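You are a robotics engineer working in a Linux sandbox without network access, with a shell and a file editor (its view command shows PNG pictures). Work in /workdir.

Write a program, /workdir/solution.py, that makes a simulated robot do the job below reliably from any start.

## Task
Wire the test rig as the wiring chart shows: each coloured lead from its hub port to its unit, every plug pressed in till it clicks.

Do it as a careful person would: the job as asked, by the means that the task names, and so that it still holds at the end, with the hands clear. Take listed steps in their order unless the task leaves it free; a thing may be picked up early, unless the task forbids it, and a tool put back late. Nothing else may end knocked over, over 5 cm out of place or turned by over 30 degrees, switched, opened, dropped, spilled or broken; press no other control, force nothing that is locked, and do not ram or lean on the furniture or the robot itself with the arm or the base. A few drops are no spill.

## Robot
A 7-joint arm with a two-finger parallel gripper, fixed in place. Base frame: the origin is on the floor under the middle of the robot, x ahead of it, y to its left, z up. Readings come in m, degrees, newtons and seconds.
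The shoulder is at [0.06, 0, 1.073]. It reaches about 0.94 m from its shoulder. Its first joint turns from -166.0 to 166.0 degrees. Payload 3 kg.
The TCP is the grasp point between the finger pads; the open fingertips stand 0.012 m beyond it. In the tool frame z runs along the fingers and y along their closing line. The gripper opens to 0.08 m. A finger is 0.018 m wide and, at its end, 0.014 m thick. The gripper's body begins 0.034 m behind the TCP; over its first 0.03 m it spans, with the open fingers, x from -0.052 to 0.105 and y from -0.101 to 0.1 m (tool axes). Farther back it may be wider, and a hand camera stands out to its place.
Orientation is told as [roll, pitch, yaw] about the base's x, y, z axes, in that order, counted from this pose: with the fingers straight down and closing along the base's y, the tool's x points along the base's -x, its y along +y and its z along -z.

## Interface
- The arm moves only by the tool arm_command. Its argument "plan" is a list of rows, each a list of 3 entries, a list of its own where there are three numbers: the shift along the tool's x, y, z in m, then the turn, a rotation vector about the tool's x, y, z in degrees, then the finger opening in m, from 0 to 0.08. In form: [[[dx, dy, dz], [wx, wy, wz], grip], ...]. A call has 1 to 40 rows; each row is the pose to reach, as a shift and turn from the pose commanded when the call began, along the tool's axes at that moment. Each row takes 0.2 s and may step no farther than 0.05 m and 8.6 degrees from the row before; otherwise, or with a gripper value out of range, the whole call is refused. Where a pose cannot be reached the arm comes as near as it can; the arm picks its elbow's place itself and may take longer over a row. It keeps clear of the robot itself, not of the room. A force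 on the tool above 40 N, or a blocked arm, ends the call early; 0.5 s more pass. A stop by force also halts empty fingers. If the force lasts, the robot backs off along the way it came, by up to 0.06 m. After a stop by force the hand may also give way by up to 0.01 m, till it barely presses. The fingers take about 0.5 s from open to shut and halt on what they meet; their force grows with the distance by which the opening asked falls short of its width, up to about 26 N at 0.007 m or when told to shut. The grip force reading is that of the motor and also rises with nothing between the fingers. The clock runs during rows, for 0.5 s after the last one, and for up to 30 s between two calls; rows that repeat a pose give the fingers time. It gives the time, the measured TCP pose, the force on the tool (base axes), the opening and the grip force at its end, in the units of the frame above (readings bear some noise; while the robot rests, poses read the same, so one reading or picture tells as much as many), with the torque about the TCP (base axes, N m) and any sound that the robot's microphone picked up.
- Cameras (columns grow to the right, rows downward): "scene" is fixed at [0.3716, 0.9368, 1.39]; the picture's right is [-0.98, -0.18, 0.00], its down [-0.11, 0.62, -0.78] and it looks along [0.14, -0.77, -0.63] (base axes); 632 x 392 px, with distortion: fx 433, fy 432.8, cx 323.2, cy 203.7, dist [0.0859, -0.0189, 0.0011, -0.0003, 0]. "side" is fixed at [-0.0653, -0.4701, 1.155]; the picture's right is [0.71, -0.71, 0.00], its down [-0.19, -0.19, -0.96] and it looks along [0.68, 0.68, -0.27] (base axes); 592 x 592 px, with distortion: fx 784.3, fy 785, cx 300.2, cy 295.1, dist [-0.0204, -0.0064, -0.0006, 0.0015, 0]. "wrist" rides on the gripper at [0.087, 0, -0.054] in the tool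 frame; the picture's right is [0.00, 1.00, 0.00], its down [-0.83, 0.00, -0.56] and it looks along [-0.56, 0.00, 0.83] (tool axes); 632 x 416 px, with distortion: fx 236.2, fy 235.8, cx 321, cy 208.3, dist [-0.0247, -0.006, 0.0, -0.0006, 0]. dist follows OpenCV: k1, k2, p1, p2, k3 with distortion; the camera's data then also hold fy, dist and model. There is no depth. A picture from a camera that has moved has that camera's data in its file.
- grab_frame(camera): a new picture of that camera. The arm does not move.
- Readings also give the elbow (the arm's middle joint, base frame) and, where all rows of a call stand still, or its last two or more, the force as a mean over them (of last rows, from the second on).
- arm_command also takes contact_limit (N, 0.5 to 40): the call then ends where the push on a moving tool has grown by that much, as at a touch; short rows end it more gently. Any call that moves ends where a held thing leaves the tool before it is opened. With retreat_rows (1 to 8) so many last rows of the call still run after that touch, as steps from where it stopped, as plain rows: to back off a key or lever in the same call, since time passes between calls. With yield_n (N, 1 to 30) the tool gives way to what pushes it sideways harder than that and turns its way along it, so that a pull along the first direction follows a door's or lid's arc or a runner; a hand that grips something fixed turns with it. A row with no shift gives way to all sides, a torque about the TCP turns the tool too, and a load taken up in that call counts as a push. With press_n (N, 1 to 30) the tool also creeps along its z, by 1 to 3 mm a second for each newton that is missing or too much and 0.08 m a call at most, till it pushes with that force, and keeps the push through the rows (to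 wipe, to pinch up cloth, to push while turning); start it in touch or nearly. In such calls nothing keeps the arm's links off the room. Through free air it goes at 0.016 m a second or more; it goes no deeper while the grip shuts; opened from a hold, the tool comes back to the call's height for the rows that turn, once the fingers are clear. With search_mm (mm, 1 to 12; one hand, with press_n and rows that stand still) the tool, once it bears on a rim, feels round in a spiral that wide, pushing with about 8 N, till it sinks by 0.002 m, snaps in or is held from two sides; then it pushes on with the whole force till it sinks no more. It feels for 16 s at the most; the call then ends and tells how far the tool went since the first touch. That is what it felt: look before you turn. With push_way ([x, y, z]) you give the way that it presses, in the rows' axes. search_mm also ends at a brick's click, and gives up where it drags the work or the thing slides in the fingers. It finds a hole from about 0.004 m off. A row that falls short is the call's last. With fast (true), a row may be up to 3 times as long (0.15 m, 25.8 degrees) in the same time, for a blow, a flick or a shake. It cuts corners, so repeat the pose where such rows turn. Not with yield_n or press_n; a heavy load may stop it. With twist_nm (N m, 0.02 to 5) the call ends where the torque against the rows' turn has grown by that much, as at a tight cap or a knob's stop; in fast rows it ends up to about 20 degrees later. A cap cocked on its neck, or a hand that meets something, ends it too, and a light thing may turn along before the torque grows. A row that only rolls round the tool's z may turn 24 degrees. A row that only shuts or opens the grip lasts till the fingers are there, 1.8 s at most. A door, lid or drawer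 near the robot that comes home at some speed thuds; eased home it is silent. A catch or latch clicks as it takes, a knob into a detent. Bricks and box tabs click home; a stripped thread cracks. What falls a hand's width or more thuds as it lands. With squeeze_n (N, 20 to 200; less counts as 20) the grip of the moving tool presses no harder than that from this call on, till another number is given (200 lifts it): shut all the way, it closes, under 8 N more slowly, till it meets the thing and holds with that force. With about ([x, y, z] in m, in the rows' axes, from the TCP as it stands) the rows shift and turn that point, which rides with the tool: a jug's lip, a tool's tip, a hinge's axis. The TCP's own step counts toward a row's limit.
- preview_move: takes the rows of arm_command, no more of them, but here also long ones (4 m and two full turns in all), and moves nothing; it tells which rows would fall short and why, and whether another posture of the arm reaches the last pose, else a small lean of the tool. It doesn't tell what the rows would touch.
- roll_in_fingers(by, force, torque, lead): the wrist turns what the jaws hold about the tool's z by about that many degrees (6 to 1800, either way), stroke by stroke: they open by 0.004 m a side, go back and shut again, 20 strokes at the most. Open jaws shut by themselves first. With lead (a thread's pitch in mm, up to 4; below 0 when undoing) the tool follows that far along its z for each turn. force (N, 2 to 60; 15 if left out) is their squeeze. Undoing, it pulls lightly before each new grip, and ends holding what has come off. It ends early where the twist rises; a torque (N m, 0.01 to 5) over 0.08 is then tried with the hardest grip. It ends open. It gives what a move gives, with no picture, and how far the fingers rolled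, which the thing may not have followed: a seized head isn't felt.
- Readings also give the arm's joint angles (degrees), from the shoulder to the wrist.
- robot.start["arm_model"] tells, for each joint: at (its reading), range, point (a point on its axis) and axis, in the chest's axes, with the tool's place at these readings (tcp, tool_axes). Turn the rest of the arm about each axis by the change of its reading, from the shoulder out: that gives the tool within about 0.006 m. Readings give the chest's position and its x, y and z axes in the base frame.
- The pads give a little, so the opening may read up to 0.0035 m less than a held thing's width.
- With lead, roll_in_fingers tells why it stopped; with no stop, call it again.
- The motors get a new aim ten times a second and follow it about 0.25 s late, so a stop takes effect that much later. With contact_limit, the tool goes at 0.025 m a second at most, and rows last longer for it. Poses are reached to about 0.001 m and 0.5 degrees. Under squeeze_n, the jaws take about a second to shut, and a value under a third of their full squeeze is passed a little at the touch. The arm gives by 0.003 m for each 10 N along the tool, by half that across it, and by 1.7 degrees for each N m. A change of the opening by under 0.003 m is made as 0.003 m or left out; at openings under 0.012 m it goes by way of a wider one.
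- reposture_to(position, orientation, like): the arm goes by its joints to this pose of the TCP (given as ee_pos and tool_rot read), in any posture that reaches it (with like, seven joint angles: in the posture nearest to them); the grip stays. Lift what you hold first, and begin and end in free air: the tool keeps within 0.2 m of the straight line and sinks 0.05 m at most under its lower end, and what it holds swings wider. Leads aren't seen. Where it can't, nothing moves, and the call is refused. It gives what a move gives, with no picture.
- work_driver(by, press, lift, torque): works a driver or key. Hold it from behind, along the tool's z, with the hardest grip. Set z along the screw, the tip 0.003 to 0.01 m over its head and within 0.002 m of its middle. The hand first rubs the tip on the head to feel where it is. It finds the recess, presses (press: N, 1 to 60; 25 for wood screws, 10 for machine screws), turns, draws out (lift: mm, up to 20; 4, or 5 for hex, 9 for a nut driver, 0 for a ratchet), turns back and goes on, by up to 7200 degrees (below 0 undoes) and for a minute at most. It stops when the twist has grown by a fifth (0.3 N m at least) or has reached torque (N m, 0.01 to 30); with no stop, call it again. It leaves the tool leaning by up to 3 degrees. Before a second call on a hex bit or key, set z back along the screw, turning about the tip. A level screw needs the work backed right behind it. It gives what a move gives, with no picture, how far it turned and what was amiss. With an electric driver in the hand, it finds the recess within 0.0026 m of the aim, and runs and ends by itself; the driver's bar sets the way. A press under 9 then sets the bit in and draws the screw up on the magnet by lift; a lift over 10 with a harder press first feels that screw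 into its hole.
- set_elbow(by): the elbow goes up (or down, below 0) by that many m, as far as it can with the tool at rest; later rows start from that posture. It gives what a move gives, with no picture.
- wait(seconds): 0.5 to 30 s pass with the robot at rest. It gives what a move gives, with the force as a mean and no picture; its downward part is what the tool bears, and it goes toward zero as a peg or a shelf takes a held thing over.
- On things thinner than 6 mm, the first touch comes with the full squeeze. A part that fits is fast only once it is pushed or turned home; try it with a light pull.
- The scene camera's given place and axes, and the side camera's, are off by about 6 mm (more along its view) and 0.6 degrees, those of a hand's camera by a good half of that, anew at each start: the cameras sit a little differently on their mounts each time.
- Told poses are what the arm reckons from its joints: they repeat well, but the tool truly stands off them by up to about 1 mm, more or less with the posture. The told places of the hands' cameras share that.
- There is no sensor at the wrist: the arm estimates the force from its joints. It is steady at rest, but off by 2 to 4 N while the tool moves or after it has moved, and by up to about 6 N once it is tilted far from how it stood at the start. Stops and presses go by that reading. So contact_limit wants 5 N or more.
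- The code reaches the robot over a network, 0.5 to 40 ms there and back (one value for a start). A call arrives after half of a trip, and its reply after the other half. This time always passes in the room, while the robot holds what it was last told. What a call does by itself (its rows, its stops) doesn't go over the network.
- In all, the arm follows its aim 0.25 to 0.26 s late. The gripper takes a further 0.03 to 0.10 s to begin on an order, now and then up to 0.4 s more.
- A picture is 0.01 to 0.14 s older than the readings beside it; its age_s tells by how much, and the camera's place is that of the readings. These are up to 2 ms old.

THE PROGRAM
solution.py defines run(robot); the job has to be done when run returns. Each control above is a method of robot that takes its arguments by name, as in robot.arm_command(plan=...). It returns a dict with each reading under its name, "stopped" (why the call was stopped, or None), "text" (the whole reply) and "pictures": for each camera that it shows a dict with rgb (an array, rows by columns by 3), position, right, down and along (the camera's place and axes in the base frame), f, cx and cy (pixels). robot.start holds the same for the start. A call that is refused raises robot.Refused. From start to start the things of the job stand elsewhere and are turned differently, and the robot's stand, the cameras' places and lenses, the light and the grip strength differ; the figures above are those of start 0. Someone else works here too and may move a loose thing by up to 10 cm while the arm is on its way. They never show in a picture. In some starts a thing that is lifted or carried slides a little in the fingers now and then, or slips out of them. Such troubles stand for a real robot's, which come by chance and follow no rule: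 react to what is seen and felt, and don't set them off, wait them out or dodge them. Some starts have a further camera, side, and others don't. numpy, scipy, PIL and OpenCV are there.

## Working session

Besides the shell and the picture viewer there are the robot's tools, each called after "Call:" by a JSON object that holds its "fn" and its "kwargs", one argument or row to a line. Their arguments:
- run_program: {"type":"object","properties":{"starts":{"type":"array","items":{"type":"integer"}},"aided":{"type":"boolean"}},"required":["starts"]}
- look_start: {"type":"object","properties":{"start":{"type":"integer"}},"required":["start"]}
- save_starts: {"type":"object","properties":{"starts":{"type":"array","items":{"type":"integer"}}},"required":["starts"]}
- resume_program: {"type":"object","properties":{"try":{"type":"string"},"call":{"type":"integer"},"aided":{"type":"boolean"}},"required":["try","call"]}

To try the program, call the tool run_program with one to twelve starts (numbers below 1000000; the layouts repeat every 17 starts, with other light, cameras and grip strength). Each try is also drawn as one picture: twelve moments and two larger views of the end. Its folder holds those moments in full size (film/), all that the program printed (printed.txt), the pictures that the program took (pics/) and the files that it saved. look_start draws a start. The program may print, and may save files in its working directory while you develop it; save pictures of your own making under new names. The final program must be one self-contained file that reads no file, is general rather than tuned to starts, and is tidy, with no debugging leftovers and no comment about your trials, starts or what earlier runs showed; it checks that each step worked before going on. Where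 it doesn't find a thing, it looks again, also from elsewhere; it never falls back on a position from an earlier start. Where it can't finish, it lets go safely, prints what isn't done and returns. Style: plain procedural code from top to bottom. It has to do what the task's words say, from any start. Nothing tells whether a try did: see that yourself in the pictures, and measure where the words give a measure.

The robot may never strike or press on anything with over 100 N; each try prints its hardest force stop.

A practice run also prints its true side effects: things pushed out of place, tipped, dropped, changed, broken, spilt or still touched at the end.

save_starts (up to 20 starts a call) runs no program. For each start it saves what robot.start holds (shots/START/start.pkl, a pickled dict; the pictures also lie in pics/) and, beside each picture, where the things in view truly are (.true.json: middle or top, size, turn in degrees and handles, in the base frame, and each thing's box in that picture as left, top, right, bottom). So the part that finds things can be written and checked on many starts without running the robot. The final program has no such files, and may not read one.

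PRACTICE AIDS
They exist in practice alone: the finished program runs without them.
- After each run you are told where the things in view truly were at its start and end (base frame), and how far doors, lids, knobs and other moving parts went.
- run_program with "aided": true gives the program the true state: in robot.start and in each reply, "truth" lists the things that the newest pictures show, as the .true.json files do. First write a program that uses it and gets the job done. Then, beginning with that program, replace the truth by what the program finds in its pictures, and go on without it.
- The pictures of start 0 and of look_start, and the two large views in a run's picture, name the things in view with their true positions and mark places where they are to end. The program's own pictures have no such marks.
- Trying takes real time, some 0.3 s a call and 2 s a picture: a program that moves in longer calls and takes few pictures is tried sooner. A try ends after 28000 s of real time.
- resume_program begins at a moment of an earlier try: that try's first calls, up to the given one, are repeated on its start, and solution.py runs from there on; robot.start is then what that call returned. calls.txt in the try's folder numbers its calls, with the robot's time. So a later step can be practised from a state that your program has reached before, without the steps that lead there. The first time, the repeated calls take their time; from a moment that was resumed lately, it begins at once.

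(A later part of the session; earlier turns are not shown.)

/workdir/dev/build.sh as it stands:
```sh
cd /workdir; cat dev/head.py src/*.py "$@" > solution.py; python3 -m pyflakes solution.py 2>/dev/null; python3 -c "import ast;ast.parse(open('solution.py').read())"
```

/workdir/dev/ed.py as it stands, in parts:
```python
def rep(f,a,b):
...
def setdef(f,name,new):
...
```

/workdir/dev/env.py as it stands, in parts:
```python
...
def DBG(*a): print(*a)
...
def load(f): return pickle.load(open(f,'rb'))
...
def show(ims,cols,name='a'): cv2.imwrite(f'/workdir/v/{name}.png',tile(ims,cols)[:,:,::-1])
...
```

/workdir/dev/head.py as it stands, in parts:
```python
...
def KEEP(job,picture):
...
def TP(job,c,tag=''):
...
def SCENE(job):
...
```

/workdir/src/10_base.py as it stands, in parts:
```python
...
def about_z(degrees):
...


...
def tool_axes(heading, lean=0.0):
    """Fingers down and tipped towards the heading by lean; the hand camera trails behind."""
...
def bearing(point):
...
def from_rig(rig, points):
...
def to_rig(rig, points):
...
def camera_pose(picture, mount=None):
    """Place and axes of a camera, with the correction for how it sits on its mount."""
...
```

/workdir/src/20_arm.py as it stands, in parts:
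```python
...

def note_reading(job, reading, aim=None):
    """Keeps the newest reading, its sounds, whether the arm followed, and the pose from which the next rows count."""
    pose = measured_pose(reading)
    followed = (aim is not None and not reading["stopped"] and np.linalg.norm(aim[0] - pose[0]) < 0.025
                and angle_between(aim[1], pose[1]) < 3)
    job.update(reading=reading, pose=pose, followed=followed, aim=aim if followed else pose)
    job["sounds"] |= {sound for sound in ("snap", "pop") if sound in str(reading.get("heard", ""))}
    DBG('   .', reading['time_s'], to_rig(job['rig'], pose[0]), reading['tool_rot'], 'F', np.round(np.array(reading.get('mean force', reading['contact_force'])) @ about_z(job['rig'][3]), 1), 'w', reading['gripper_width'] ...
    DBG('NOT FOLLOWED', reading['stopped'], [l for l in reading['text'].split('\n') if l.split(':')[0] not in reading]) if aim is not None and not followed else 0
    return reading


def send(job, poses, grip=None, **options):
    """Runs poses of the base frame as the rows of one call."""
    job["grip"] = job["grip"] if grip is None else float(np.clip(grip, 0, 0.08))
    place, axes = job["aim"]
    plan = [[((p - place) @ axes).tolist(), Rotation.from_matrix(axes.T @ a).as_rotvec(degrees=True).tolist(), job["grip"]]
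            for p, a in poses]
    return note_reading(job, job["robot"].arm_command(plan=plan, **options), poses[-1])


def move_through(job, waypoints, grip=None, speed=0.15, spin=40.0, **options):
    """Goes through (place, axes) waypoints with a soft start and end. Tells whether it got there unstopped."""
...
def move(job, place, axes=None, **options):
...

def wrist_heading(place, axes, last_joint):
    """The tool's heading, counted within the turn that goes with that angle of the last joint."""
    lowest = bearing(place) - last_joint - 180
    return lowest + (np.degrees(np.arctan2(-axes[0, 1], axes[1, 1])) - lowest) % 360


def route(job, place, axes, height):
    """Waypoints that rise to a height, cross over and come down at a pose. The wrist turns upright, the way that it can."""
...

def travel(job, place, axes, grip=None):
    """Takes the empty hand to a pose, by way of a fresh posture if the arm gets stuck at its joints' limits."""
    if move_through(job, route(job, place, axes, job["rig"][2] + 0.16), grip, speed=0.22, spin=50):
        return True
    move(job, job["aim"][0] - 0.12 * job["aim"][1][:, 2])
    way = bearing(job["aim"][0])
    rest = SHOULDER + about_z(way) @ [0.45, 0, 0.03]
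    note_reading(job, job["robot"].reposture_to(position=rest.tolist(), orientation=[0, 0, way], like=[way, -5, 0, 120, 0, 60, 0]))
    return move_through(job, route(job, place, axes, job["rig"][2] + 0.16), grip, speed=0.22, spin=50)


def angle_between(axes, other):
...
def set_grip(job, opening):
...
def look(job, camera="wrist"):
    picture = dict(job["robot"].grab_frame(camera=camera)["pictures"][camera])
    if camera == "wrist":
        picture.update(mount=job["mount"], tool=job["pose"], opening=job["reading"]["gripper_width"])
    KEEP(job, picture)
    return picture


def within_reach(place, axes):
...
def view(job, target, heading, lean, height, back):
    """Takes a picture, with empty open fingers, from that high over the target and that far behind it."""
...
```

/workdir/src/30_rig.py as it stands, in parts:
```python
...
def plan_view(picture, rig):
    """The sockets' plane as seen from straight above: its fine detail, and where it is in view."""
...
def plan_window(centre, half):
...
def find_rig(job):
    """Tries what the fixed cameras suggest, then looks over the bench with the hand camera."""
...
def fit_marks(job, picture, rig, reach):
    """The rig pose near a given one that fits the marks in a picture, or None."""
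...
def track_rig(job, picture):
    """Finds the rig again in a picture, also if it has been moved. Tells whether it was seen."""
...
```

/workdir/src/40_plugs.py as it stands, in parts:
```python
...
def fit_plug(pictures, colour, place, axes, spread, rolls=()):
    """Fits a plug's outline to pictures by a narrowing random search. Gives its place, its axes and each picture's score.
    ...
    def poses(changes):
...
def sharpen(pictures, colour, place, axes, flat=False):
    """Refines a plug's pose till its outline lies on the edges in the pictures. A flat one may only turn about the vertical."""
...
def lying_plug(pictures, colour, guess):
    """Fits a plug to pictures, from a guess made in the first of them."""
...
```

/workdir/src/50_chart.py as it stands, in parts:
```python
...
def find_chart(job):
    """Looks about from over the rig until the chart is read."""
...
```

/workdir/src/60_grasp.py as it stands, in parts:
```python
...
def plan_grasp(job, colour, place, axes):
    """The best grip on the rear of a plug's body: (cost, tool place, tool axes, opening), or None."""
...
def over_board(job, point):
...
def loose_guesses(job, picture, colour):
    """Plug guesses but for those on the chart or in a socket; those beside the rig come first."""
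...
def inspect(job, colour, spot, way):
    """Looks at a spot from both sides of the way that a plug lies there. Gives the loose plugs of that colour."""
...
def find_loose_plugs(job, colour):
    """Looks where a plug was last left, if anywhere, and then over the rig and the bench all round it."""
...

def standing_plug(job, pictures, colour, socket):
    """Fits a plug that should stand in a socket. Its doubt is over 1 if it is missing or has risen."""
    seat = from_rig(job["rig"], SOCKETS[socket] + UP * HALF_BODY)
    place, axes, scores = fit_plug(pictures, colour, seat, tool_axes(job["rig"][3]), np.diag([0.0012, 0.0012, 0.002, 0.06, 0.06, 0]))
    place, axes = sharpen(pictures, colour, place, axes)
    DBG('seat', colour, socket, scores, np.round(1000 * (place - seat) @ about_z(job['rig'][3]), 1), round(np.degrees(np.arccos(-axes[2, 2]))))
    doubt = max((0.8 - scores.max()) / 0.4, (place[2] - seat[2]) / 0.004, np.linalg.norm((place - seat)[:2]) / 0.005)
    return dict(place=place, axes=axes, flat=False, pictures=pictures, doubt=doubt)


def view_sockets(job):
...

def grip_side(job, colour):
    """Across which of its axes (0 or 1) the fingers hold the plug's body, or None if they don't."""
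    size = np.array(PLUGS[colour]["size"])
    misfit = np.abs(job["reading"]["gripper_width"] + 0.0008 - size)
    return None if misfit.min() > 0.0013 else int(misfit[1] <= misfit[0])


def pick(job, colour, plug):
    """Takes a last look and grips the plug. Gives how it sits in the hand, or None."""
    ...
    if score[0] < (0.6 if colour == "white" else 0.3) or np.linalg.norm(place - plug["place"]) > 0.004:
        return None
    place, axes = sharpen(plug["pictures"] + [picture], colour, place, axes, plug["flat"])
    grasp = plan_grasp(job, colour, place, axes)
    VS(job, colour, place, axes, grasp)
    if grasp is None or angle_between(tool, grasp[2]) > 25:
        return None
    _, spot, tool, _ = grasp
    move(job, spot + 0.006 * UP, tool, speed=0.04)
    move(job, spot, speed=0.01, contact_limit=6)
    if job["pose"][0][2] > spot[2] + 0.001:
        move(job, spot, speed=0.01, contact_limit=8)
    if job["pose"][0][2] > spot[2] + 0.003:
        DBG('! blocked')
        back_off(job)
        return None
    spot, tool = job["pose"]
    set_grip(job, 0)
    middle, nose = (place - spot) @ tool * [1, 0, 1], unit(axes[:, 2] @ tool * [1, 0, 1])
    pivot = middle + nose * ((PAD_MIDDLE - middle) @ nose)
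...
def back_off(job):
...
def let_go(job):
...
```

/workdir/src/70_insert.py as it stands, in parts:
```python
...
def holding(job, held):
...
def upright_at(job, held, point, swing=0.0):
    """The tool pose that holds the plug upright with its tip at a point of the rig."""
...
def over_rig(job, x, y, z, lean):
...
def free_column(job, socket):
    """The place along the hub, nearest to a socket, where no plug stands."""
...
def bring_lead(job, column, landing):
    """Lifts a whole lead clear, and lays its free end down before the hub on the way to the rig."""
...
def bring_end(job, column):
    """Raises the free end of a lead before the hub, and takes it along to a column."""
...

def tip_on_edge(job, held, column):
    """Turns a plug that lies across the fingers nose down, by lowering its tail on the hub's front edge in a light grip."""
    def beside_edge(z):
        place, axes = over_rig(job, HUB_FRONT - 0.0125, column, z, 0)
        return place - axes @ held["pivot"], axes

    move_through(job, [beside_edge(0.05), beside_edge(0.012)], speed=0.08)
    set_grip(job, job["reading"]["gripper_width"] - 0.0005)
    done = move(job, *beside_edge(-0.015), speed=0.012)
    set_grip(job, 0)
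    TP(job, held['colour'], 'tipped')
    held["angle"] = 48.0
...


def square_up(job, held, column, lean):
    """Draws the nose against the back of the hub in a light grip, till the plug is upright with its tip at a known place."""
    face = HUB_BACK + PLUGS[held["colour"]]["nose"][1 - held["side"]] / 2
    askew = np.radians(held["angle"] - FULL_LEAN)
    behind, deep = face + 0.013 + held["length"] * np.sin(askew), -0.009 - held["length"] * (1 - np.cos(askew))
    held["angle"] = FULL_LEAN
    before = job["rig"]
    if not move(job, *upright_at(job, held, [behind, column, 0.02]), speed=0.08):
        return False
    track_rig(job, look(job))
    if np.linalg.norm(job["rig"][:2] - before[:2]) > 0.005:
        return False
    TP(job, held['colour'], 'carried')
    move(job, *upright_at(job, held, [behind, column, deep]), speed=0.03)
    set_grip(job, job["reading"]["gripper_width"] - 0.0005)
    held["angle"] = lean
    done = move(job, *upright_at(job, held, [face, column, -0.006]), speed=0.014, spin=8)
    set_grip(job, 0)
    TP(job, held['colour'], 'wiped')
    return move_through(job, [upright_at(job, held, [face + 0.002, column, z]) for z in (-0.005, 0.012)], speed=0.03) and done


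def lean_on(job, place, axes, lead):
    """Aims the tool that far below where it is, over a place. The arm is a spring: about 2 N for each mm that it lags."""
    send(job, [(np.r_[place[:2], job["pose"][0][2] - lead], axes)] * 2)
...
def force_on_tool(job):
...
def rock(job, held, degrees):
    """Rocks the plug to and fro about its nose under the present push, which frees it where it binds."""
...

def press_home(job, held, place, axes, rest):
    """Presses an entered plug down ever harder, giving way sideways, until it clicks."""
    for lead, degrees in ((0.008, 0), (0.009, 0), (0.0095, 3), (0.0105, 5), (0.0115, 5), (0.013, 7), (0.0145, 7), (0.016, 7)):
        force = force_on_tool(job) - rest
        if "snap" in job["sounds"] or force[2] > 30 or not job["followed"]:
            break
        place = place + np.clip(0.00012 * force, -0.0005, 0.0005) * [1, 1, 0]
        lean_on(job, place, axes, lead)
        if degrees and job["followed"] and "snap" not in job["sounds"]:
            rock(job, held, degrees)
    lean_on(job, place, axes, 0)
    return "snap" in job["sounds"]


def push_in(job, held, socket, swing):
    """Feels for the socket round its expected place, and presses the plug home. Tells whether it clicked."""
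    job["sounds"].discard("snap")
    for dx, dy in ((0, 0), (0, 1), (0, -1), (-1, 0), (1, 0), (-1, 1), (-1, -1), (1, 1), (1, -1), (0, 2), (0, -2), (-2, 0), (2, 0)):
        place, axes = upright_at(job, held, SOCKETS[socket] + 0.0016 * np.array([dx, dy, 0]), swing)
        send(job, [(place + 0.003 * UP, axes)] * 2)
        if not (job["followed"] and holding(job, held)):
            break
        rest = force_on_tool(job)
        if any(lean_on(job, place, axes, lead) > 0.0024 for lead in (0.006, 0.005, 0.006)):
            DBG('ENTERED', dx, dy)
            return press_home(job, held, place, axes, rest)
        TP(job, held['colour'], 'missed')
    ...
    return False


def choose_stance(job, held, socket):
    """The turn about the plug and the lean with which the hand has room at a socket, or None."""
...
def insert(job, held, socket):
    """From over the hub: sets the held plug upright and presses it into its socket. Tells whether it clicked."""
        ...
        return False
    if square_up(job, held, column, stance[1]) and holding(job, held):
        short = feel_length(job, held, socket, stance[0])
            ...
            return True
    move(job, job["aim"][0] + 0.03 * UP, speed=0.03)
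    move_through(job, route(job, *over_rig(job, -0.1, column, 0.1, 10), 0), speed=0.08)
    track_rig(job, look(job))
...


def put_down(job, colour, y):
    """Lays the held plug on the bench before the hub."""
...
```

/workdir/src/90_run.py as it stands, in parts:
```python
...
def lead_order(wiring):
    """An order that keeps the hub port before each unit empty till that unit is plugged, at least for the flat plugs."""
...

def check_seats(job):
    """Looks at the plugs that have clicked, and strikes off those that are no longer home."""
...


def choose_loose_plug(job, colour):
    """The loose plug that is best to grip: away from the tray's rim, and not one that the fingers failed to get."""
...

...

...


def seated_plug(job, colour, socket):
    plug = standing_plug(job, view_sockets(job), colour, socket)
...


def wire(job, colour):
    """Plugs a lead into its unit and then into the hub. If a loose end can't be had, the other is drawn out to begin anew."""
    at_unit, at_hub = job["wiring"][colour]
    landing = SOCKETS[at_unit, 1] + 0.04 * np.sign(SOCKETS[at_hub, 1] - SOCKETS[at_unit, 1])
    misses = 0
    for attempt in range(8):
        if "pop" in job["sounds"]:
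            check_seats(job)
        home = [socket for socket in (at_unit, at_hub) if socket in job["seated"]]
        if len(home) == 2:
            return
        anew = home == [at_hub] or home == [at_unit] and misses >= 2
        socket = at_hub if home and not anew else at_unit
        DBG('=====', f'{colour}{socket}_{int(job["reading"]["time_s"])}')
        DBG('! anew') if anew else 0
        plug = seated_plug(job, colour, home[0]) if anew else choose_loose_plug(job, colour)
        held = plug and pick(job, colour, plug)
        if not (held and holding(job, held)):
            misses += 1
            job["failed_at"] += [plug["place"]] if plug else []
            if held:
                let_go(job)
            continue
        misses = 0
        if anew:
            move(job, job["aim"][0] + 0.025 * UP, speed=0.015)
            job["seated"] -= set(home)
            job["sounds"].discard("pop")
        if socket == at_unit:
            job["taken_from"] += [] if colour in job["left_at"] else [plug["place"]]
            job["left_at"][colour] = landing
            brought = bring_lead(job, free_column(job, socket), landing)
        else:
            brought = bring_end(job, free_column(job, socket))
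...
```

Call:
{"fn": "run_program", "kwargs": {
  "starts": [0],
  "aided": true
}}

```text
start 0: the program ran to its end; ended at 15 s after 7 calls; force stops 0; side effects: none; picture: runs/015_start0/film.png
truly, at the start (base frame, m): red lead middle [0.624, 0.113, 0.757]; red plug middle [0.638, 0.215, 0.76], turned -176.0 degrees; red plug middle [0.595, 0.212, 0.76], turned -176.0 degrees; yellow lead middle [0.379, 0.096, 0.757]; yellow plug middle [0.393, 0.199, 0.76], turned -176.0 degrees; yellow plug middle [0.349, 0.195, 0.76], turned -176.0 degrees; green lead middle [0.706, 0.119, 0.757]; green plug middle [0.72, 0.223, 0.76], turned -176.0 degrees; green plug middle [0.676, 0.219, 0.76], turned -176.0 degrees; white lead middle [0.46, 0.101, 0.757]; white plug middle [0.475, 0.205, 0.76], turned -176.0 degrees; white plug middle [0.431, 0.202, 0.76], turned -176.0 degrees; blue lead middle [0.542, 0.108, 0.757]; blue plug middle [0.557, 0.209, 0.759], turned -176.0 degrees; blue plug middle [0.513, 0.205, 0.759], turned -176.0 degrees; leads tray middle [0.54, 0.131, 0.77], turned -176.0 degrees
truly, at the end (base frame, m): red lead middle [0.624, 0.113, 0.757]; red plug middle [0.638, 0.215, 0.76], turned -176.0 degrees; red plug middle [0.595, 0.212, 0.76], turned -176.0 degrees; yellow lead middle [0.379, 0.096, 0.757]; yellow plug middle [0.393, 0.199, 0.76], turned -176.0 degrees; yellow plug middle [0.349, 0.195, 0.76], turned -176.0 degrees; green lead middle [0.706, 0.119, 0.757]; green plug middle [0.72, 0.223, 0.76], turned -176.0 degrees; green plug middle [0.676, 0.219, 0.76], turned -176.0 degrees; white lead middle [0.46, 0.101, 0.757]; white plug middle [0.475, 0.205, 0.76], turned -176.0 degrees; white plug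 middle [0.431, 0.202, 0.76], turned -176.0 degrees; blue lead middle [0.542, 0.108, 0.757]; blue plug middle [0.557, 0.209, 0.759], turned -176.0 degrees; blue plug middle [0.513, 0.205, 0.759], turned -176.0 degrees; leads tray middle [0.54, 0.131, 0.77], turned -176.0 degrees
start 0.0 [0.4305, -0.201, 1.0312] [0.0, 0.0, 0.0] [4.2, -22.3, -31.7, 144.9, -14.0, 55.2, -17.4] [0.0079, -0.047, 1.3919] None []
elbow 1.2 [0.4305, -0.201, 1.0311] [0.0, 0.0, 0.0] [-10.9, -19.9, -17.1, 145.1, -7.1, 54.1, -22.9] [0.023, -0.0178, 1.397] None []
mv 3.8 [0.6304, 0.0995, 0.9307] [-0.1, 0.1, -0.1] [7.9, 15.6, 2.0, 120.1, -0.8, 44.4, 10.5] [0.2222, 0.0261, 1.3549] None []
elbow 4.6 [0.6303, 0.0995, 0.9313] [0.0, 0.0, 0.0] [7.9, 15.5, 2.0, 120.3, -0.7, 44.3, 10.4] [0.222, 0.0251, 1.3561] None []
mv 7.3 [0.4298, -0.201, 1.0316] [0.1, 0.0, 0.0] [-11.5, -20.0, -16.6, 145.2, -6.8, 54.2, -23.2] [0.0221, -0.0159, 1.3969] None []
mv 10.6 [0.6308, 0.0987, 0.932] [0.0, 0.0, 0.0] [7.2, 15.5, 2.6, 120.2, -0.9, 44.4, 10.4] [0.222, 0.024, 1.356] None []
elbow 11.4 [0.6307, 0.0988, 0.9319] [0.0, 0.0, 0.0] [7.3, 15.5, 2.6, 120.2, -1.0, 44.4, 10.5] [0.222, 0.024, 1.356] None []
mv 14.7 [0.4313, -0.2005, 1.0316] [0.0, 0.0, 0.0] [-12.0, -19.7, -16.0, 145.1, -6.6, 54.1, -23.2] [0.024, -0.0159, 1.3971] None []
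```

```bash
cd /workdir && python3 dev/sm.py 012_start0 012_start3 012_start5 012_start6 | grep -E '^#|pop' | cut -c1-200; cat > /tmp/a.py <<'E'
exec(open('/workdir/dev/env.py').read())
import glob
for r in ('012_start3','012_start5','012_start6','012_start0'):
    fs=sorted(glob.glob(f'/workdir/runs/{r}/k*.pkl'))
    d=load(fs[-1]); rig=d['job']['rig']
    print(r,[(np.round(to_rig(rig,t['centre']),4).tolist(),t['tilt']) for t in d['truth'] if t['name']=='blue plug'])
for r in ('013_start7','013_start8','013_start15','013_start13'):
    fs=sorted(glob.glob(f'/workdir/runs/{r}/k*.pkl'))
    e=np.array([load(f)['job']['pose'][0]-load(f)['job']['aim'][0] for f in fs])*1000
    print(r,np.round(np.linalg.norm(e,axis=1),1).tolist()[:90])
E
python3 /tmp/a.py; du -sh runs
```

```text
# 012_start0
# 012_start3
# 012_start5
 194 green2_0   look0.84 NF@219 r0.93 c3.5 side0 a59 <pop@223> |None/28 |90/20 w30 f5.4 |90/12 w14 f-1.7 in(0,0) R R R R <snap35> R
# 012_start6
 503 white3_0   <pop@506> look0.81 r0.27 c0.2 side1 a44 |0/28 w1 f0.3 in(0,0) <snap9> end 540.5
012_start3 [([-0.0791, -0.1052, 0.0141], 4), ([0.027, 0.0002, 0.0141], 0)]
012_start5 [([-0.1452, -0.0107, -0.0278], 52), ([0.0276, -0.0004, 0.0142], 0)]
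012_start6 [([0.0267, 0.0005, 0.0145], 1), ([-0.0556, -0.1069, 0.0105], 69)]
012_start0 [([-0.0804, -0.105, 0.0145], 4), ([0.0265, -0.0003, 0.0145], 1)]
013_start7 [0.0, 0.9, 0.6, 0.6, 1.0, 0.6, 0.3, 0.1, 0.9, 0.4, 0.9, 0.5, 1.0, 0.7, 0.9, 1.2, 0.5, 0.9, 0.7, 1.5, 1.1, 0.1, 0.6, 0.5, 0.8, 0.5, 1.0, 0.8, 0.4, 0.8, 0.3, 0.6, 0.6, 0.4, 0.7, 0.6, 0.7, 0.8, 0.6, 1.1, 0.9, 0.4, 0.8, 1.1, 1.3, 1.3, 1.1, 1.6, 1.9, 1.9, 1.5, 0.5, 1.4, 1.3, 2.0, 1.5, 1.6, 1.7, 1.3, 1.4, 1.8, 1.8, 0.8, 1.9]
013_start8 [0.0, 0.3, 0.7, 0.2, 0.7, 0.6, 0.3, 0.8, 0.9, 1.2, 0.7, 0.7, 1.0, 0.5, 0.4, 1.2, 0.9, 0.6, 1.0, 1.0, 1.8, 1.1, 2.1, 1.2, 1.5, 1.3, 1.5, 1.3, 1.2, 1.1, 1.2, 2.0, 0.2, 1.0, 1.2, 1.3, 1.4, 1.5, 1.1, 0.7, 0.8, 1.4, 2.1, 0.9, 0.7, 0.6, 1.4, 1.5, 0.9, 1.0, 1.5, 0.6, 0.6, 0.5, 1.0, 0.9, 1.2, 0.3, 0.3, 0.9, 1.0, 0.9, 0.8, 0.9, 1.0, 0.6, 0.2, 1.3, 0.6, 1.4]
013_start15 [0.0, 0.3, 0.6, 0.4, 0.6, 0.9, 0.5, 0.5, 0.5, 0.7, 2.0, 1.4, 2.0, 2.0, 2.0, 2.6, 2.2, 2.3, 1.8, 1.5, 1.6, 2.2, 2.2, 1.6, 1.5, 1.3, 2.3, 1.0, 1.3, 1.0, 1.9, 1.3, 2.3, 1.6, 2.3, 1.4, 1.6, 2.1, 0.8, 1.3, 0.9, 2.1, 1.4, 2.2, 2.0, 2.1, 0.8, 1.1, 1.6, 1.9, 1.4, 1.5, 0.9, 0.7, 0.8, 0.8, 0.5, 0.6, 0.9, 1.8, 1.7, 1.3, 1.1, 0.5, 1.1, 1.0, 1.5, 0.8, 1.2, 0.9, 1.3, 0.6, 1.4]
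013_start13 [0.0, 0.7, 0.3, 0.5, 0.6, 0.6, 0.8, 0.4, 0.4, 0.4, 0.6, 0.4, 0.5, 0.8, 0.9, 0.4, 0.7, 0.8, 1.1, 1.0, 1.1, 0.9, 0.5, 0.8, 1.1, 1.3, 0.6, 1.2, 0.9, 0.5, 0.6, 0.5, 1.3, 1.1, 0.3, 0.9, 1.2, 0.5, 1.1, 0.5, 0.8, 1.4, 0.6, 1.4, 1.0, 0.6, 1.3, 1.2, 1.2, 1.1, 1.6, 1.2, 1.6, 1.2, 0.9, 0.9, 1.6, 1.0, 0.6, 0.9, 0.7, 0.6, 0.5, 1.4, 0.4, 0.3, 0.9, 0.5, 0.8, 0.8, 0.8, 0.6, 0.5, 0.2, 1.1, 1.1, 1.4, 1.1, 1.3, 1.3, 1.8, 1.4, 1.9, 1.2, 0.7, 0.8, 0.8, 1.1, 1.3, 1.4]
2.3G	runs
```

```bash
cd /workdir && rm -rf runs/00[1-9]_* runs/010_* runs/011_* 2>/dev/null; cat > /tmp/e.py <<'E'
exec(open('/workdir/dev/ed.py').read())
A,G,I,R='src/20_arm.py','src/60_grasp.py','src/70_insert.py','src/90_run.py'
rep(A,'''    job["sounds"] |= {sound for sound in ("snap", "pop") if sound in str(reading.get("heard", ""))}
''','''    listen(job, reading)
''')
rep(A,'''def note_reading(''','''def listen(job, reading):
    job["sounds"] |= {sound for sound in ("snap", "pop") if sound in str(reading.get("heard", ""))}


def note_reading(''')
rep(A,'''def wrist_heading(''','''def settle(job):
    """In free air: takes out the drift between the pose from which the rows count and the measured one."""
    (aim, aim_axes), (place, axes) = job["aim"], job["pose"]
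    job["aim"] = aim + 0.7 * (place - aim), axes if angle_between(aim_axes, axes) > 0.6 else aim_axes


def raise_elbow(job):
    """Brings the elbow back over the line from the shoulder to the hand, from where it drifts off."""
    sideways = about_z(bearing(job["pose"][0]))[:, 1]
    if abs((job["reading"]["elbow"] - SHOULDER) @ sideways) > 0.07:
        note_reading(job, job["robot"].set_elbow(by=0.3), job["aim"])
        DBG('! elbow')


def wrist_heading(''')
setdef(A,'travel','''def travel(job, place, axes, grip=None):
    """Takes the empty hand to a pose, by way of a fresh posture if the arm gets stuck at its joints' limits."""
    if not move_through(job, route(job, place, axes, job["rig"][2] + 0.16), grip, speed=0.22, spin=50):
        move(job, job["aim"][0] - 0.12 * job["aim"][1][:, 2])
        way = bearing(job["aim"][0])
        rest = SHOULDER + about_z(way) @ [0.45, 0, 0.03]
        note_reading(job, job["robot"].reposture_to(position=rest.tolist(), orientation=[0, 0, way], like=[way, -5, 0, 120, 0, 60, 0]))
        move_through(job, route(job, place, axes, job["rig"][2] + 0.16), grip, speed=0.22, spin=50)
    settle(job)
    return job["followed"]
''')
rep(A,'''    picture = dict(job["robot"].grab_frame(camera=camera)["pictures"][camera])
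''','''    reading = job["robot"].grab_frame(camera=camera)
    listen(job, reading)
    picture = dict(reading["pictures"][camera])
''')
setdef(G,'inspect','''def inspect(job, colour, spot, way, again=True):
    """Looks at a spot from both sides of the way that a plug lies there. Gives the loose plugs of that colour."""
    pictures = [view(job, spot + about_z(way)[:, 1] * side, job["rig"][3], -10, 0.22, 0.08) for side in (0.07, -0.07)]
    raise_elbow(job)
    track_rig(job, pictures[0])
    plugs = []
    for order in (1, -1):
        for guess in loose_guesses(job, pictures[::order][0], colour)[:4]:
            if plugs and guess[2] < 0.5 or len(plugs) == 2:
                continue
            place, axes, scores = lying_plug(pictures[::order], colour, guess)
            DBG('fit', colour, to_rig(job['rig'], place), axes[:, 2] @ about_z(job['rig'][3]), axes[2, 1], guess[2], scores)
            least = 0.7 if colour != "white" else 0.9 if over_board(job, place) else 0.86
            if scores.mean() < least or scores.min() < 0.55:
                continue
            if again and not plugs and abs(axes[:, 2] @ about_z(way)[:, 1]) > 0.75:
                DBG('! again')
                plugs = inspect(job, colour, place, np.degrees(np.arctan2(axes[1, 2], axes[0, 2])), False)
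                if plugs:
                    return plugs
            flat = -0.17 < axes[2, 2] < 0.3 and place[2] < job["rig"][2] + BENCH_Z + 0.015
            place, axes = sharpen(pictures, colour, place, axes, flat)
            plugs.append(dict(place=place, axes=axes, flat=flat, pictures=pictures, grasp=plan_grasp(job, colour, place, axes)))
            VS(job, colour, place, axes, plugs[-1]['grasp'])
        if plugs:
            break
    return plugs
''')
rep(G,'''    move(job, spot + 0.006 * UP, tool, speed=0.04)
    move(job, spot, speed=0.01, contact_limit=6)
''','''    move(job, spot + 0.006 * UP, tool, speed=0.04)
    settle(job)
    move(job, spot, tool, speed=0.01, contact_limit=6)
''')
setdef(G,'grip_side','''def grip_side(job, colour, slack=0.0013):
    """Across which of its axes (0 or 1) the fingers hold the plug's body, or None if they don't."""
    misfit = np.abs(job["reading"]["gripper_width"] + 0.0008 - np.array(PLUGS[colour]["size"]))
    return None if misfit.min() > slack + 0.0005 * PLUGS[colour]["round"] else int(misfit[1] <= misfit[0])
''')
rep(I,'''def tip_on_edge(''','''def move_in_light_grip(job, place, axes):
    """Moves with the grip so light that the plug can turn between the pads, then grips hard. Tells whether it was light."""
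    hard = job["reading"]["grasp_force"]
    set_grip(job, job["reading"]["gripper_width"] - 0.0007)
    light = move(job, place, axes, speed=0.013, spin=8) and 0.03 * hard < job["reading"]["grasp_force"] < 0.4 * hard
    set_grip(job, 0)
    return light


def tip_on_edge(''')
rep(I,'''    set_grip(job, job["reading"]["gripper_width"] - 0.0005)
    done = move(job, *beside_edge(-0.015), speed=0.012)
    set_grip(job, 0)
''','''    done = move_in_light_grip(job, *beside_edge(-0.015))
''')
setdef(I,'square_up','''def square_up(job, held, column, lean):
    """Draws the nose against the back of the hub in a light grip, till the plug is upright with its tip at a known place."""
    face = HUB_BACK + PLUGS[held["colour"]]["nose"][1 - held["side"]] / 2
    askew = np.radians(max(held["angle"] - FULL_LEAN, 0))
    behind, deep = face + 0.013 + held["length"] * np.sin(askew), -0.009 - held["length"] * (1 - np.cos(askew))
    held["angle"] = lean
    for _ in range(3):
        before = job["rig"]
        if not (holding(job, held) and move(job, *upright_at(job, dict(held, angle=FULL_LEAN), [behind, column, 0.02]), speed=0.08)):
            break
        settle(job)
        track_rig(job, look(job))
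        if np.linalg.norm(job["rig"][:2] - before[:2]) > 0.005:
            break
        TP(job, held['colour'], 'carried')
        move(job, *upright_at(job, dict(held, angle=FULL_LEAN), [behind, column, deep]), speed=0.03)
        light = move_in_light_grip(job, *upright_at(job, held, [face, column, -0.006]))
        TP(job, held['colour'], 'wiped')
        move_through(job, [upright_at(job, held, [face + 0.002, column, z]) for z in (-0.005, 0.012)], speed=0.03)
        if light and job["followed"] and grip_side(job, held["colour"], 0.0007) == held["side"]:
            settle(job)
            return True
    return False
''')
setdef(I,'press_home','''def press_home(job, held, place, axes, rest):
    """Presses an entered plug down, giving way sideways, until it clicks. Where it binds, it is pressed harder and rocked."""
    lead = 0.008
    for stroke in range(10):
        force, height = force_on_tool(job) - rest, job["pose"][0][2]
        if "snap" in job["sounds"] or force[2] > 30 or lead > 0.0165 or not job["followed"]:
            break
        place = place + np.clip(0.00012 * force, -0.0005, 0.0005) * [1, 1, 0]
        lean_on(job, place, axes, lead)
        if stroke > 1 and job["followed"] and "snap" not in job["sounds"]:
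            rock(job, held, min(1 + stroke, 7))
        lead += 0.0012 * (height - job["pose"][0][2] < 0.0015)
    lean_on(job, place, axes, 0)
    return "snap" in job["sounds"]


def draw_out(job, held):
    """Raises the plug from a socket with less force than would lift the rig, rocking it where it binds."""
    clear = job["aim"][0] + 0.025 * UP
    for _ in range(4):
        if move(job, clear, speed=0.015, contact_limit=7):
            return True
        rock(job, held, 6)
        send(job, [job["pose"]])
    return False
''')
rep(I,', (0, 2), (0, -2), (-2, 0), (2, 0))',')')
rep(I,'''    if square_up(job, held, column, stance[1]) and holding(job, held):''','''    if square_up(job, held, column, stance[1]):''')
rep(I,'''    move(job, job["aim"][0] + 0.03 * UP, speed=0.03)
''','''    if not draw_out(job, held):
        let_go(job)
''')
E
python3 /tmp/e.py; cat dev/ed.py; grep -n "def \|^import\|^exec" dev/env.py; python3 - <<'E'
import pickle,glob
d=pickle.load(open(sorted(glob.glob('/workdir/shots/*/start.pkl'))[0],'rb'))
print([k for k in d])
E
```

```text
def rep(f,a,b):
    p='/workdir/src/'+f; s=open(p).read()
    assert s.count(a)==1,(f,s.count(a),a[:60])
    open(p,'w').write(s.replace(a,b))
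def setdef(f,name,new):
    import re
    p='/workdir/src/'+f; s=open(p).read()
    m=re.search(r'^def '+name+r'\(.*?(?=^\S|\Z)',s,re.S|re.M)
    m=re.search(r'^def '+name+r'\([^\n]*\n(?:(?:[ \t][^\n]*)?\n)*',s,re.M)
    assert m,name
    tail='\n\n' if m.end()<len(s) else ''
    open(p,'w').write(s[:m.start()]+(new.strip('\n')+'\n'+tail if new else '')+s[m.end():])
1:import glob,pickle,time,json,sys,os
2:import numpy as np
4:def DBG(*a): print(*a)
5:def KEEP(*a): pass
7:def load(f): return pickle.load(open(f,'rb'))
8:def tile(ims,cols):
13:def show(ims,cols,name='a'): cv2.imwrite(f'/workdir/v/{name}.png',tile(ims,cols)[:,:,::-1])
14:def sections(run):
21:def crop(pic,point,half=40,scale=3,im=None):
26:def draw_plug(pic,col,p,A,half=40,scale=3):
33:def versus(col,p,A,truth):
['stopped', 'text', 'time_s', 'ee_pos', 'tool_rot', 'contact_force', 'wrist_torque', 'gripper_width', 'grasp_force', 'joint angles', 'elbow', 'chest position', 'chest axes', 'pictures', 'arm_model']Traceback (most recent call last):
  File "/tmp/e.py", line 3, in <module>
    rep(A,'''    job["sounds"] |= {sound for sound in ("snap", "pop") if sound in str(reading.get("heard", ""))}
    ~~~^^^^^^^^^^^^^^^^^^^^^^^^^^^^^^^^^^^^^^^^^^^^^^^^^^^^^^^^^^^^^^^^^^^^^^^^^^^^^^^^^^^^^^^^^^^^^^^^^^^^^^^^^
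    ''','''    listen(job, reading)
    ^^^^^^^^^^^^^^^^^^^^^^^^^^^^^^^
    ''')
    ^^^^
  File "<string>", line 2, in rep
FileNotFoundError: [Errno 2] No such file or directory: '/workdir/src/src/20_arm.py'
```

```bash
cd /workdir && sed -i "s#'src/\([0-9]\)#'\1#g" /tmp/e.py && python3 /tmp/e.py && cat > /tmp/a.py <<'E'
exec(open('/workdir/dev/env.py').read())
DBG=lambda *a:0
def emptiness(job,picture):
    detail, seen = plan_view(picture, job["rig"])
    out=np.zeros(10)
    for centre, half, patch in job["marks"]:
        for k in np.flatnonzero((SOCKETS==centre).all(1)):
            out[k]=cv2.matchTemplate(detail[plan_window(centre, half + 0.002)], patch, cv2.TM_CCOEFF_NORMED).max()
    return out
S=[[] for _ in range(10)];E=[[] for _ in range(10)]
for f in sorted(glob.glob('/workdir/runs/013*/k*view_sockets.pkl')+glob.glob('/workdir/runs/013*/k*listcomp*.pkl')+glob.glob('/workdir/runs/013*/k*_inspect.pkl')):
    d=load(f); job=d['job']
    if 'marks' not in job: continue
    e=to_rig(job['rig'],camera_pose(d['pic'])[0])
    if abs(e[1])>0.12 or not -0.3<e[0]<-0.1: continue
    r=fit_marks(job,d['pic'],job['rig'],0.008)
    if r is not None: job['rig']=r
    v=emptiness(job,d['pic'])
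    for k in range(10): (S if k in job['seated'] else E)[k].append(v[k])
for k in range(10): print(k,len(S[k]),np.round(np.percentile(S[k],[50,90,100]),2) if S[k] else '',len(E[k]),np.round(np.percentile(E[k],[0,10,25,50]),2) if E[k] else '')
E
python3 /tmp/a.py; ls runs/013_start7/*.pkl | tail -4
```

```text
0 0  0 
1 0  0 
2 0  0 
3 0  0 
4 0  0 
5 0  0 
6 0  0 
7 0  0 
8 0  0 
9 0  0 
runs/013_start7/k061_square_up.pkl
runs/013_start7/k062_view.pkl
runs/013_start7/k063_view.pkl
runs/013_start7/k064_view.pkl
```

```bash
cd /workdir && sed -i "s#glob.glob('/workdir/runs/013\*/k\*view_sockets.pkl')#glob.glob('/workdir/runs/013*/k*_view.pkl')#" /tmp/a.py && python3 /tmp/a.py; cat > /tmp/b.py <<'E'
exec(open('/workdir/dev/env.py').read())
ims=[]
for r in (7,8,15):
    fs=sorted(glob.glob(f'/workdir/runs/013_start{r}/k*.pkl'))[-3:-1]
    ims+=[load(f)['pic']['rgb'] for f in fs]
show(ims,2)
E
python3 /tmp/b.py
```

```text
0 126 [0.09 0.21 0.26] 53 [-0.18 -0.02  0.06  0.53]
1 62 [0.24 0.37 0.41] 117 [0.   0.21 0.4  0.6 ]
2 138 [0.26 0.37 0.58] 41 [0.   0.   0.62 0.72]
3 9 [0.21 0.23 0.25] 170 [0.   0.24 0.44 0.74]
4 147 [0.2  0.27 0.35] 32 [0.   0.33 0.48 0.9 ]
5 143 [0.39 0.5  0.66] 36 [0.   0.09 0.27 0.85]
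6 137 [0.37 0.43 0.49] 42 [0.   0.   0.19 0.89]
7 173 [0.4  0.5  0.63] 6 [0.79 0.84 0.9  0.91]
8 72 [0.19 0.36 0.56] 107 [0.   0.23 0.75 0.93]
9 49 [0.28 0.36 0.43] 130 [0.   0.   0.05 0.75]
```

View /workdir/v/a.png

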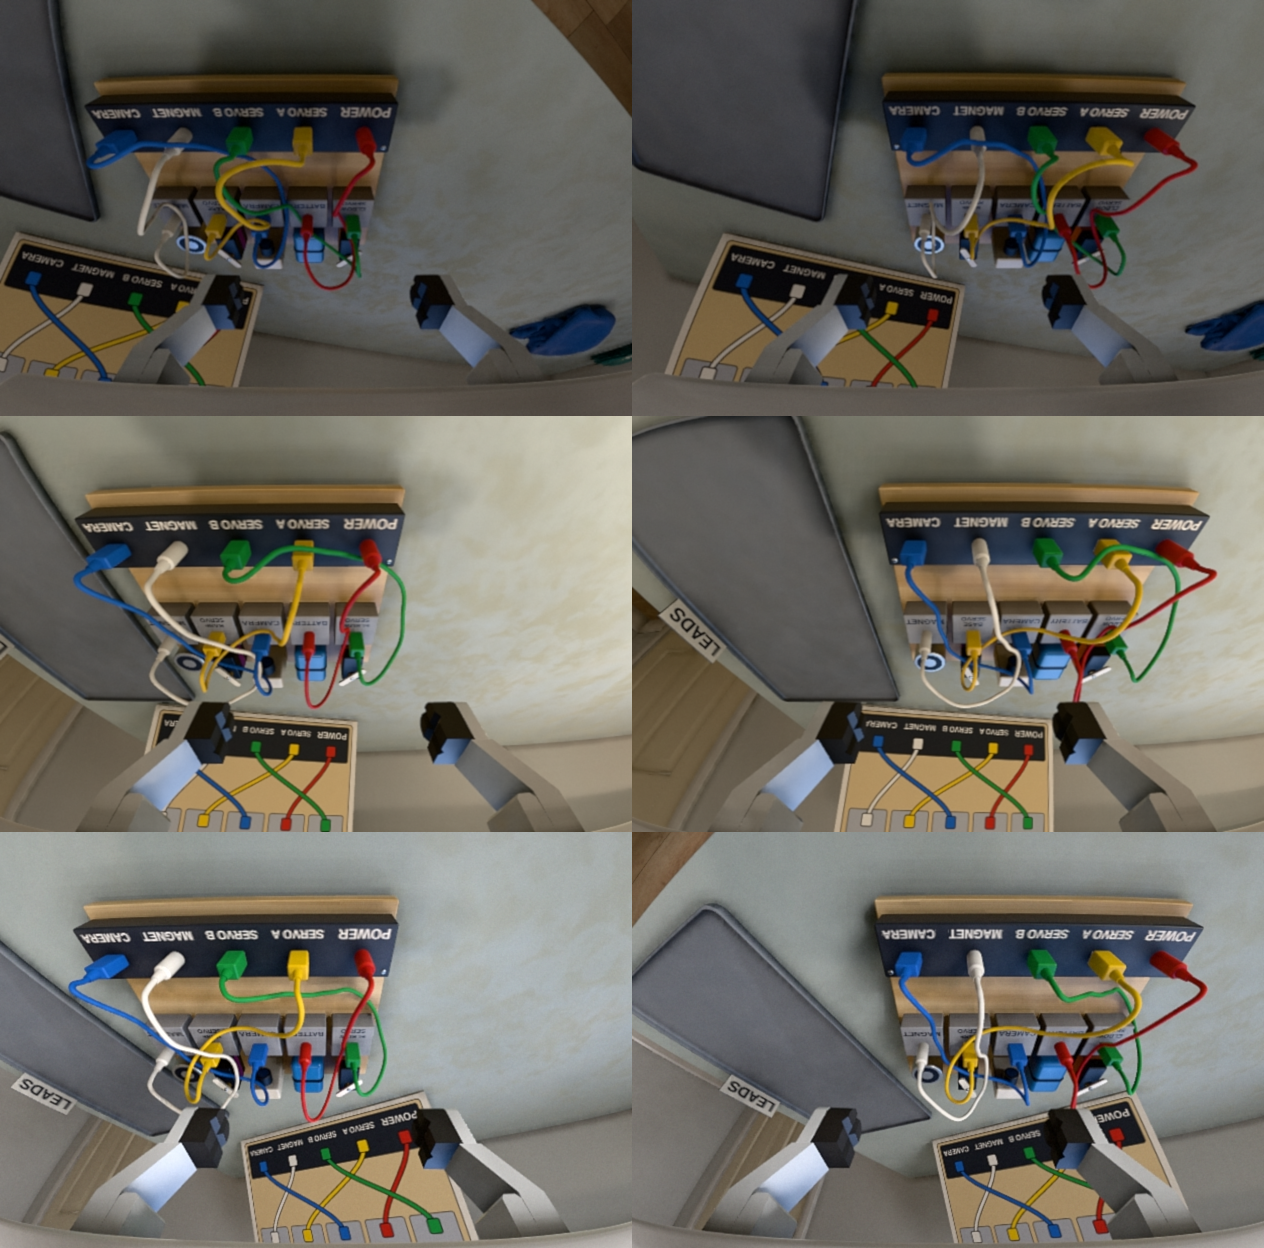

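```bash
cd /workdir && cat > /tmp/e.py <<'E'
exec(open('/workdir/dev/ed.py').read())
A,G,I,R='20_arm.py','60_grasp.py','70_insert.py','90_run.py'
setdef(G,'standing_plug','')
setdef(G,'view_sockets','')
setdef(R,'seated_plug','')
setdef(R,'check_seats','''def seat_doubts(job):
    """For each plug that has clicked: by how much its place looks more like the bare socket than like the plug."""
    pictures = [view(job, from_rig(job["rig"], [0, side, 0]), job["rig"][3], 0, 0.22, 0.13) for side in (0.07, -0.07)]
    track_rig(job, pictures[1])
    details = [plan_view(picture, job["rig"])[0] for picture in pictures]
    doubts = {}
    for colour, sockets in job["wiring"].items():
        for socket in job["seated"].intersection(sockets):
            seat = from_rig(job["rig"], SOCKETS[socket] + UP * HALF_BODY)
            plug = fit_plug(pictures, colour, seat, tool_axes(job["rig"][3]), np.diag([0.001, 0.001, 0.001, 0.04, 0.04, 0]))[2]
            bare = [cv2.matchTemplate(detail[plan_window(centre, half + 0.002)], patch, cv2.TM_CCOEFF_NORMED).max()
                    for centre, half, patch in job["marks"] if (centre == SOCKETS[socket]).all() for detail in details]
            doubts[colour, socket] = max(bare, default=0.5) - plug.max()
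            DBG('seat', colour, socket, plug, np.array(bare))
    DBG('! doubts', {k[1]: round(float(v), 2) for k, v in doubts.items() if v > -0.1})
    return doubts


def grip_seated(job, colour, socket):
    """Grips the plug that should stand in a socket. Gives how it sits in the hand, or None."""
    nose = PLUGS[colour]["nose"][2]
    held = dict(colour=colour, side=1, pivot=PAD_MIDDLE, length=HALF_BODY + 0.006 + nose)
    stance = choose_stance(dict(job, seated=job["seated"] - {socket}), held, socket)
    DBG('! grip_seated', socket, stance)
    if stance is None:
        return None
    held["angle"] = stance[1]
    place, axes = upright_at(job, held, SOCKETS[socket] - UP * (nose - 0.001), stance[0])
    if travel(job, place - 0.03 * axes[:, 2] + 0.006 * UP, axes, PLUGS[colour]["size"][1] + 0.013):
        move(job, place, axes, speed=0.02, contact_limit=8)
        if np.linalg.norm(job["pose"][0] - place) < 0.004:
            set_grip(job, 0)
            TP(job, colour, 'picked')
            if holding(job, held):
                return held
    let_go(job)
    return None


def check_seats(job):
    """Looks at the plugs that have clicked, feels for the doubtful ones and presses them again. Strikes off those that are gone."""
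    doubts = seat_doubts(job)
    unexplained = "pop" in job["sounds"]
    job["sounds"].clear()
    for rank, (colour, socket) in enumerate(sorted(doubts, key=doubts.get, reverse=True)):
        if doubts[colour, socket] > 0.3 or unexplained and rank < 3:
            if grip_seated(job, colour, socket):
                for lead in (0.006, 0.009, 0.009, 0):
                    lean_on(job, *job["aim"], lead)
                let_go(job)
            else:
                job["seated"].remove(socket)
            unexplained = unexplained and socket in job["seated"] and "snap" not in job["sounds"]
''')
setdef(R,'wire','''def wire(job, colour):
    """Plugs a lead into its unit and then into the hub. If a loose end can't be had, the other is drawn out to begin anew."""
    at_unit, at_hub = job["wiring"][colour]
    landing = SOCKETS[at_unit, 1] + 0.04 * np.sign(SOCKETS[at_hub, 1] - SOCKETS[at_unit, 1])
    misses = 0
    for attempt in range(8):
        if "pop" in job["sounds"]:
            check_seats(job)
        home = [socket for socket in (at_unit, at_hub) if socket in job["seated"]]
        if len(home) == 2 or misses == 3:
            return
        anew = home == [at_hub] or home == [at_unit] and misses == 2
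        socket = at_hub if home and not anew else at_unit
        DBG('=====', f'{colour}{socket}_{int(job["reading"]["time_s"])}')
        held = unplug(job, colour, home[0]) if anew else take_loose_plug(job, colour)
        misses = 0 if held else misses + 1
        if not held:
            continue
        if socket == at_unit:
            job["left_at"][colour] = landing
            brought = bring_lead(job, free_column(job, socket), landing)
        else:
            brought = bring_end(job, free_column(job, socket))
        if brought and insert(job, held, socket):
            job["seated"].add(socket)
            SCENE(job)
            let_go(job)
            SCENE(job)
        elif holding(job, held):
            put_down(job, colour, SOCKETS[at_unit, 1] * 0.7 + 0.04 * (-1) ** attempt)
        else:
            let_go(job)
''')
setdef(R,'choose_loose_plug','''def take_loose_plug(job, colour):
    """Grips the handiest loose plug: away from the tray's rim, and not where the fingers failed. Gives how it is held, or None."""
    inward = np.mean(job["taken_from"] or [SHOULDER], 0)

    def cost(plug):
        failures = sum(np.linalg.norm(plug["place"] - place) < 0.015 for place in job["failed_at"])
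        return plug["grasp"][0] + 50 * np.linalg.norm(plug["place"] - inward) + 2 * failures

    plug = min((plug for plug in find_loose_plugs(job, colour) if plug["grasp"]), key=cost, default=None)
    held = plug and pick(job, colour, plug)
    if plug and not held:
        job["failed_at"].append(plug["place"])
    if held and colour not in job["left_at"]:
        job["taken_from"].append(plug["place"])
    return held


def unplug(job, colour, socket):
    """Draws a plug out of its socket. Gives how it is held, or None."""
    held = grip_seated(job, colour, socket)
    if held and not draw_out(job, held):
        let_go(job)
        return None
    if held:
        job["seated"].remove(socket)
        job["sounds"].discard("pop")
    return held
''')
rep(G,'''    set_grip(job, 0)
    middle, nose''','''    set_grip(job, 0)
    if not holding(job, colour):
        let_go(job)
        return None
    middle, nose''')
setdef(I,'holding','')
rep(G,'def grip_side(','''def holding(job, colour):
    size = PLUGS[colour]["size"]
    return job["grip"] == 0 and size[0] - 0.0021 < job["reading"]["gripper_width"] < np.hypot(*size) + 0.003


def grip_side(''')
for f in (I,):
    s=open('/workdir/src/'+f).read().replace('holding(job, held)','holding(job, held["colour"])'); open('/workdir/src/'+f,'w').write(s)
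s=open('/workdir/src/'+R).read().replace('holding(job, held)','holding(job, colour)'); open('/workdir/src/'+R,'w').write(s)
setdef(R,'run','''def stand_clear(job):
    """Lays down what is still held, and takes the hand away."""
    for colour in PLUGS:
        if holding(job, colour):
            put_down(job, 0)
    back_off(job)


def run(robot):
    job = dict(robot=robot, grip=0.08, sounds=set(), mount=np.zeros(6), rig=np.array([0, 0, USUAL_BENCH - BENCH_Z, 0]),
               seated=set(), taken_from=[], failed_at=[], left_at={})
    note_reading(job, robot.start)
    if not (find_rig(job) and find_chart(job)):
        print("Nothing is wired: the rig or its chart was not found.")
        return
    DBG(job['wiring'], job['rig'], job['chart'])
    for _ in range(3):
        if len(job["seated"]) < len(SOCKETS) or "pop" in job["sounds"]:
            for colour in lead_order(job["wiring"]):
                wire(job, colour)
            check_seats(job)
    travel(job, *within_reach(*over_rig(job, -0.16, 0, 0.3, 0)), 0.08)
    for colour, sockets in job["wiring"].items():
        if not job["seated"].issuperset(sockets):
            print(f"The {colour} lead is not wired.")
    KEEP(job, look(job))
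''')
setdef(R,'stand_clear','')
# refusals: treat as a move that was not followed
rep(A,'''def send(job''','''def order(job, control, aim, **arguments):
    """Gives the robot an order. One that is refused counts as a move that the arm didn't follow."""
    try:
        note_reading(job, control(**arguments), aim)
    except job["robot"].Refused:
        DBG('! refused', _sys.exc_info()[1])
        job["followed"] = False
    return job["reading"]


def send(job''')
rep(A,'''note_reading(job, job["robot"].arm_command(plan=plan, **options), poses[-1])''','''order(job, job["robot"].arm_command, poses[-1], plan=plan, **options)''')
rep(A,'''note_reading(job, job["robot"].set_elbow(by=0.3), job["aim"])''','''order(job, job["robot"].set_elbow, job["aim"], by=0.3)''')
rep(A,'''note_reading(job, job["robot"].reposture_to(position=rest.tolist(), orientation=[0, 0, way], like=[way, -5, 0, 120, 0, 60, 0]))''','''order(job, job["robot"].reposture_to, None, position=rest.tolist(), orientation=[0, 0, way], like=[way, -5, 0, 120, 0, 60, 0])''')
rep(A,'''    DBG('NOT FOLLOWED', reading['stopped'], [l for l in reading['text'].split('\\n') if l.split(':')[0] not in reading]) if aim is not None and not followed else 0
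    return reading
''','''    DBG('NOT FOLLOWED', reading['stopped'], [l for l in reading['text'].split('\\n') if l.split(':')[0] not in reading]) if aim is not None and not followed else 0
''')
E
python3 /tmp/e.py && sh dev/build.sh && python3 -m pyflakes solution.py 2>&1 | head; python3 -c "import ast;ast.parse(open('/workdir/solution.py').read())"
```

```text
python3.13: No module named pyflakes
```

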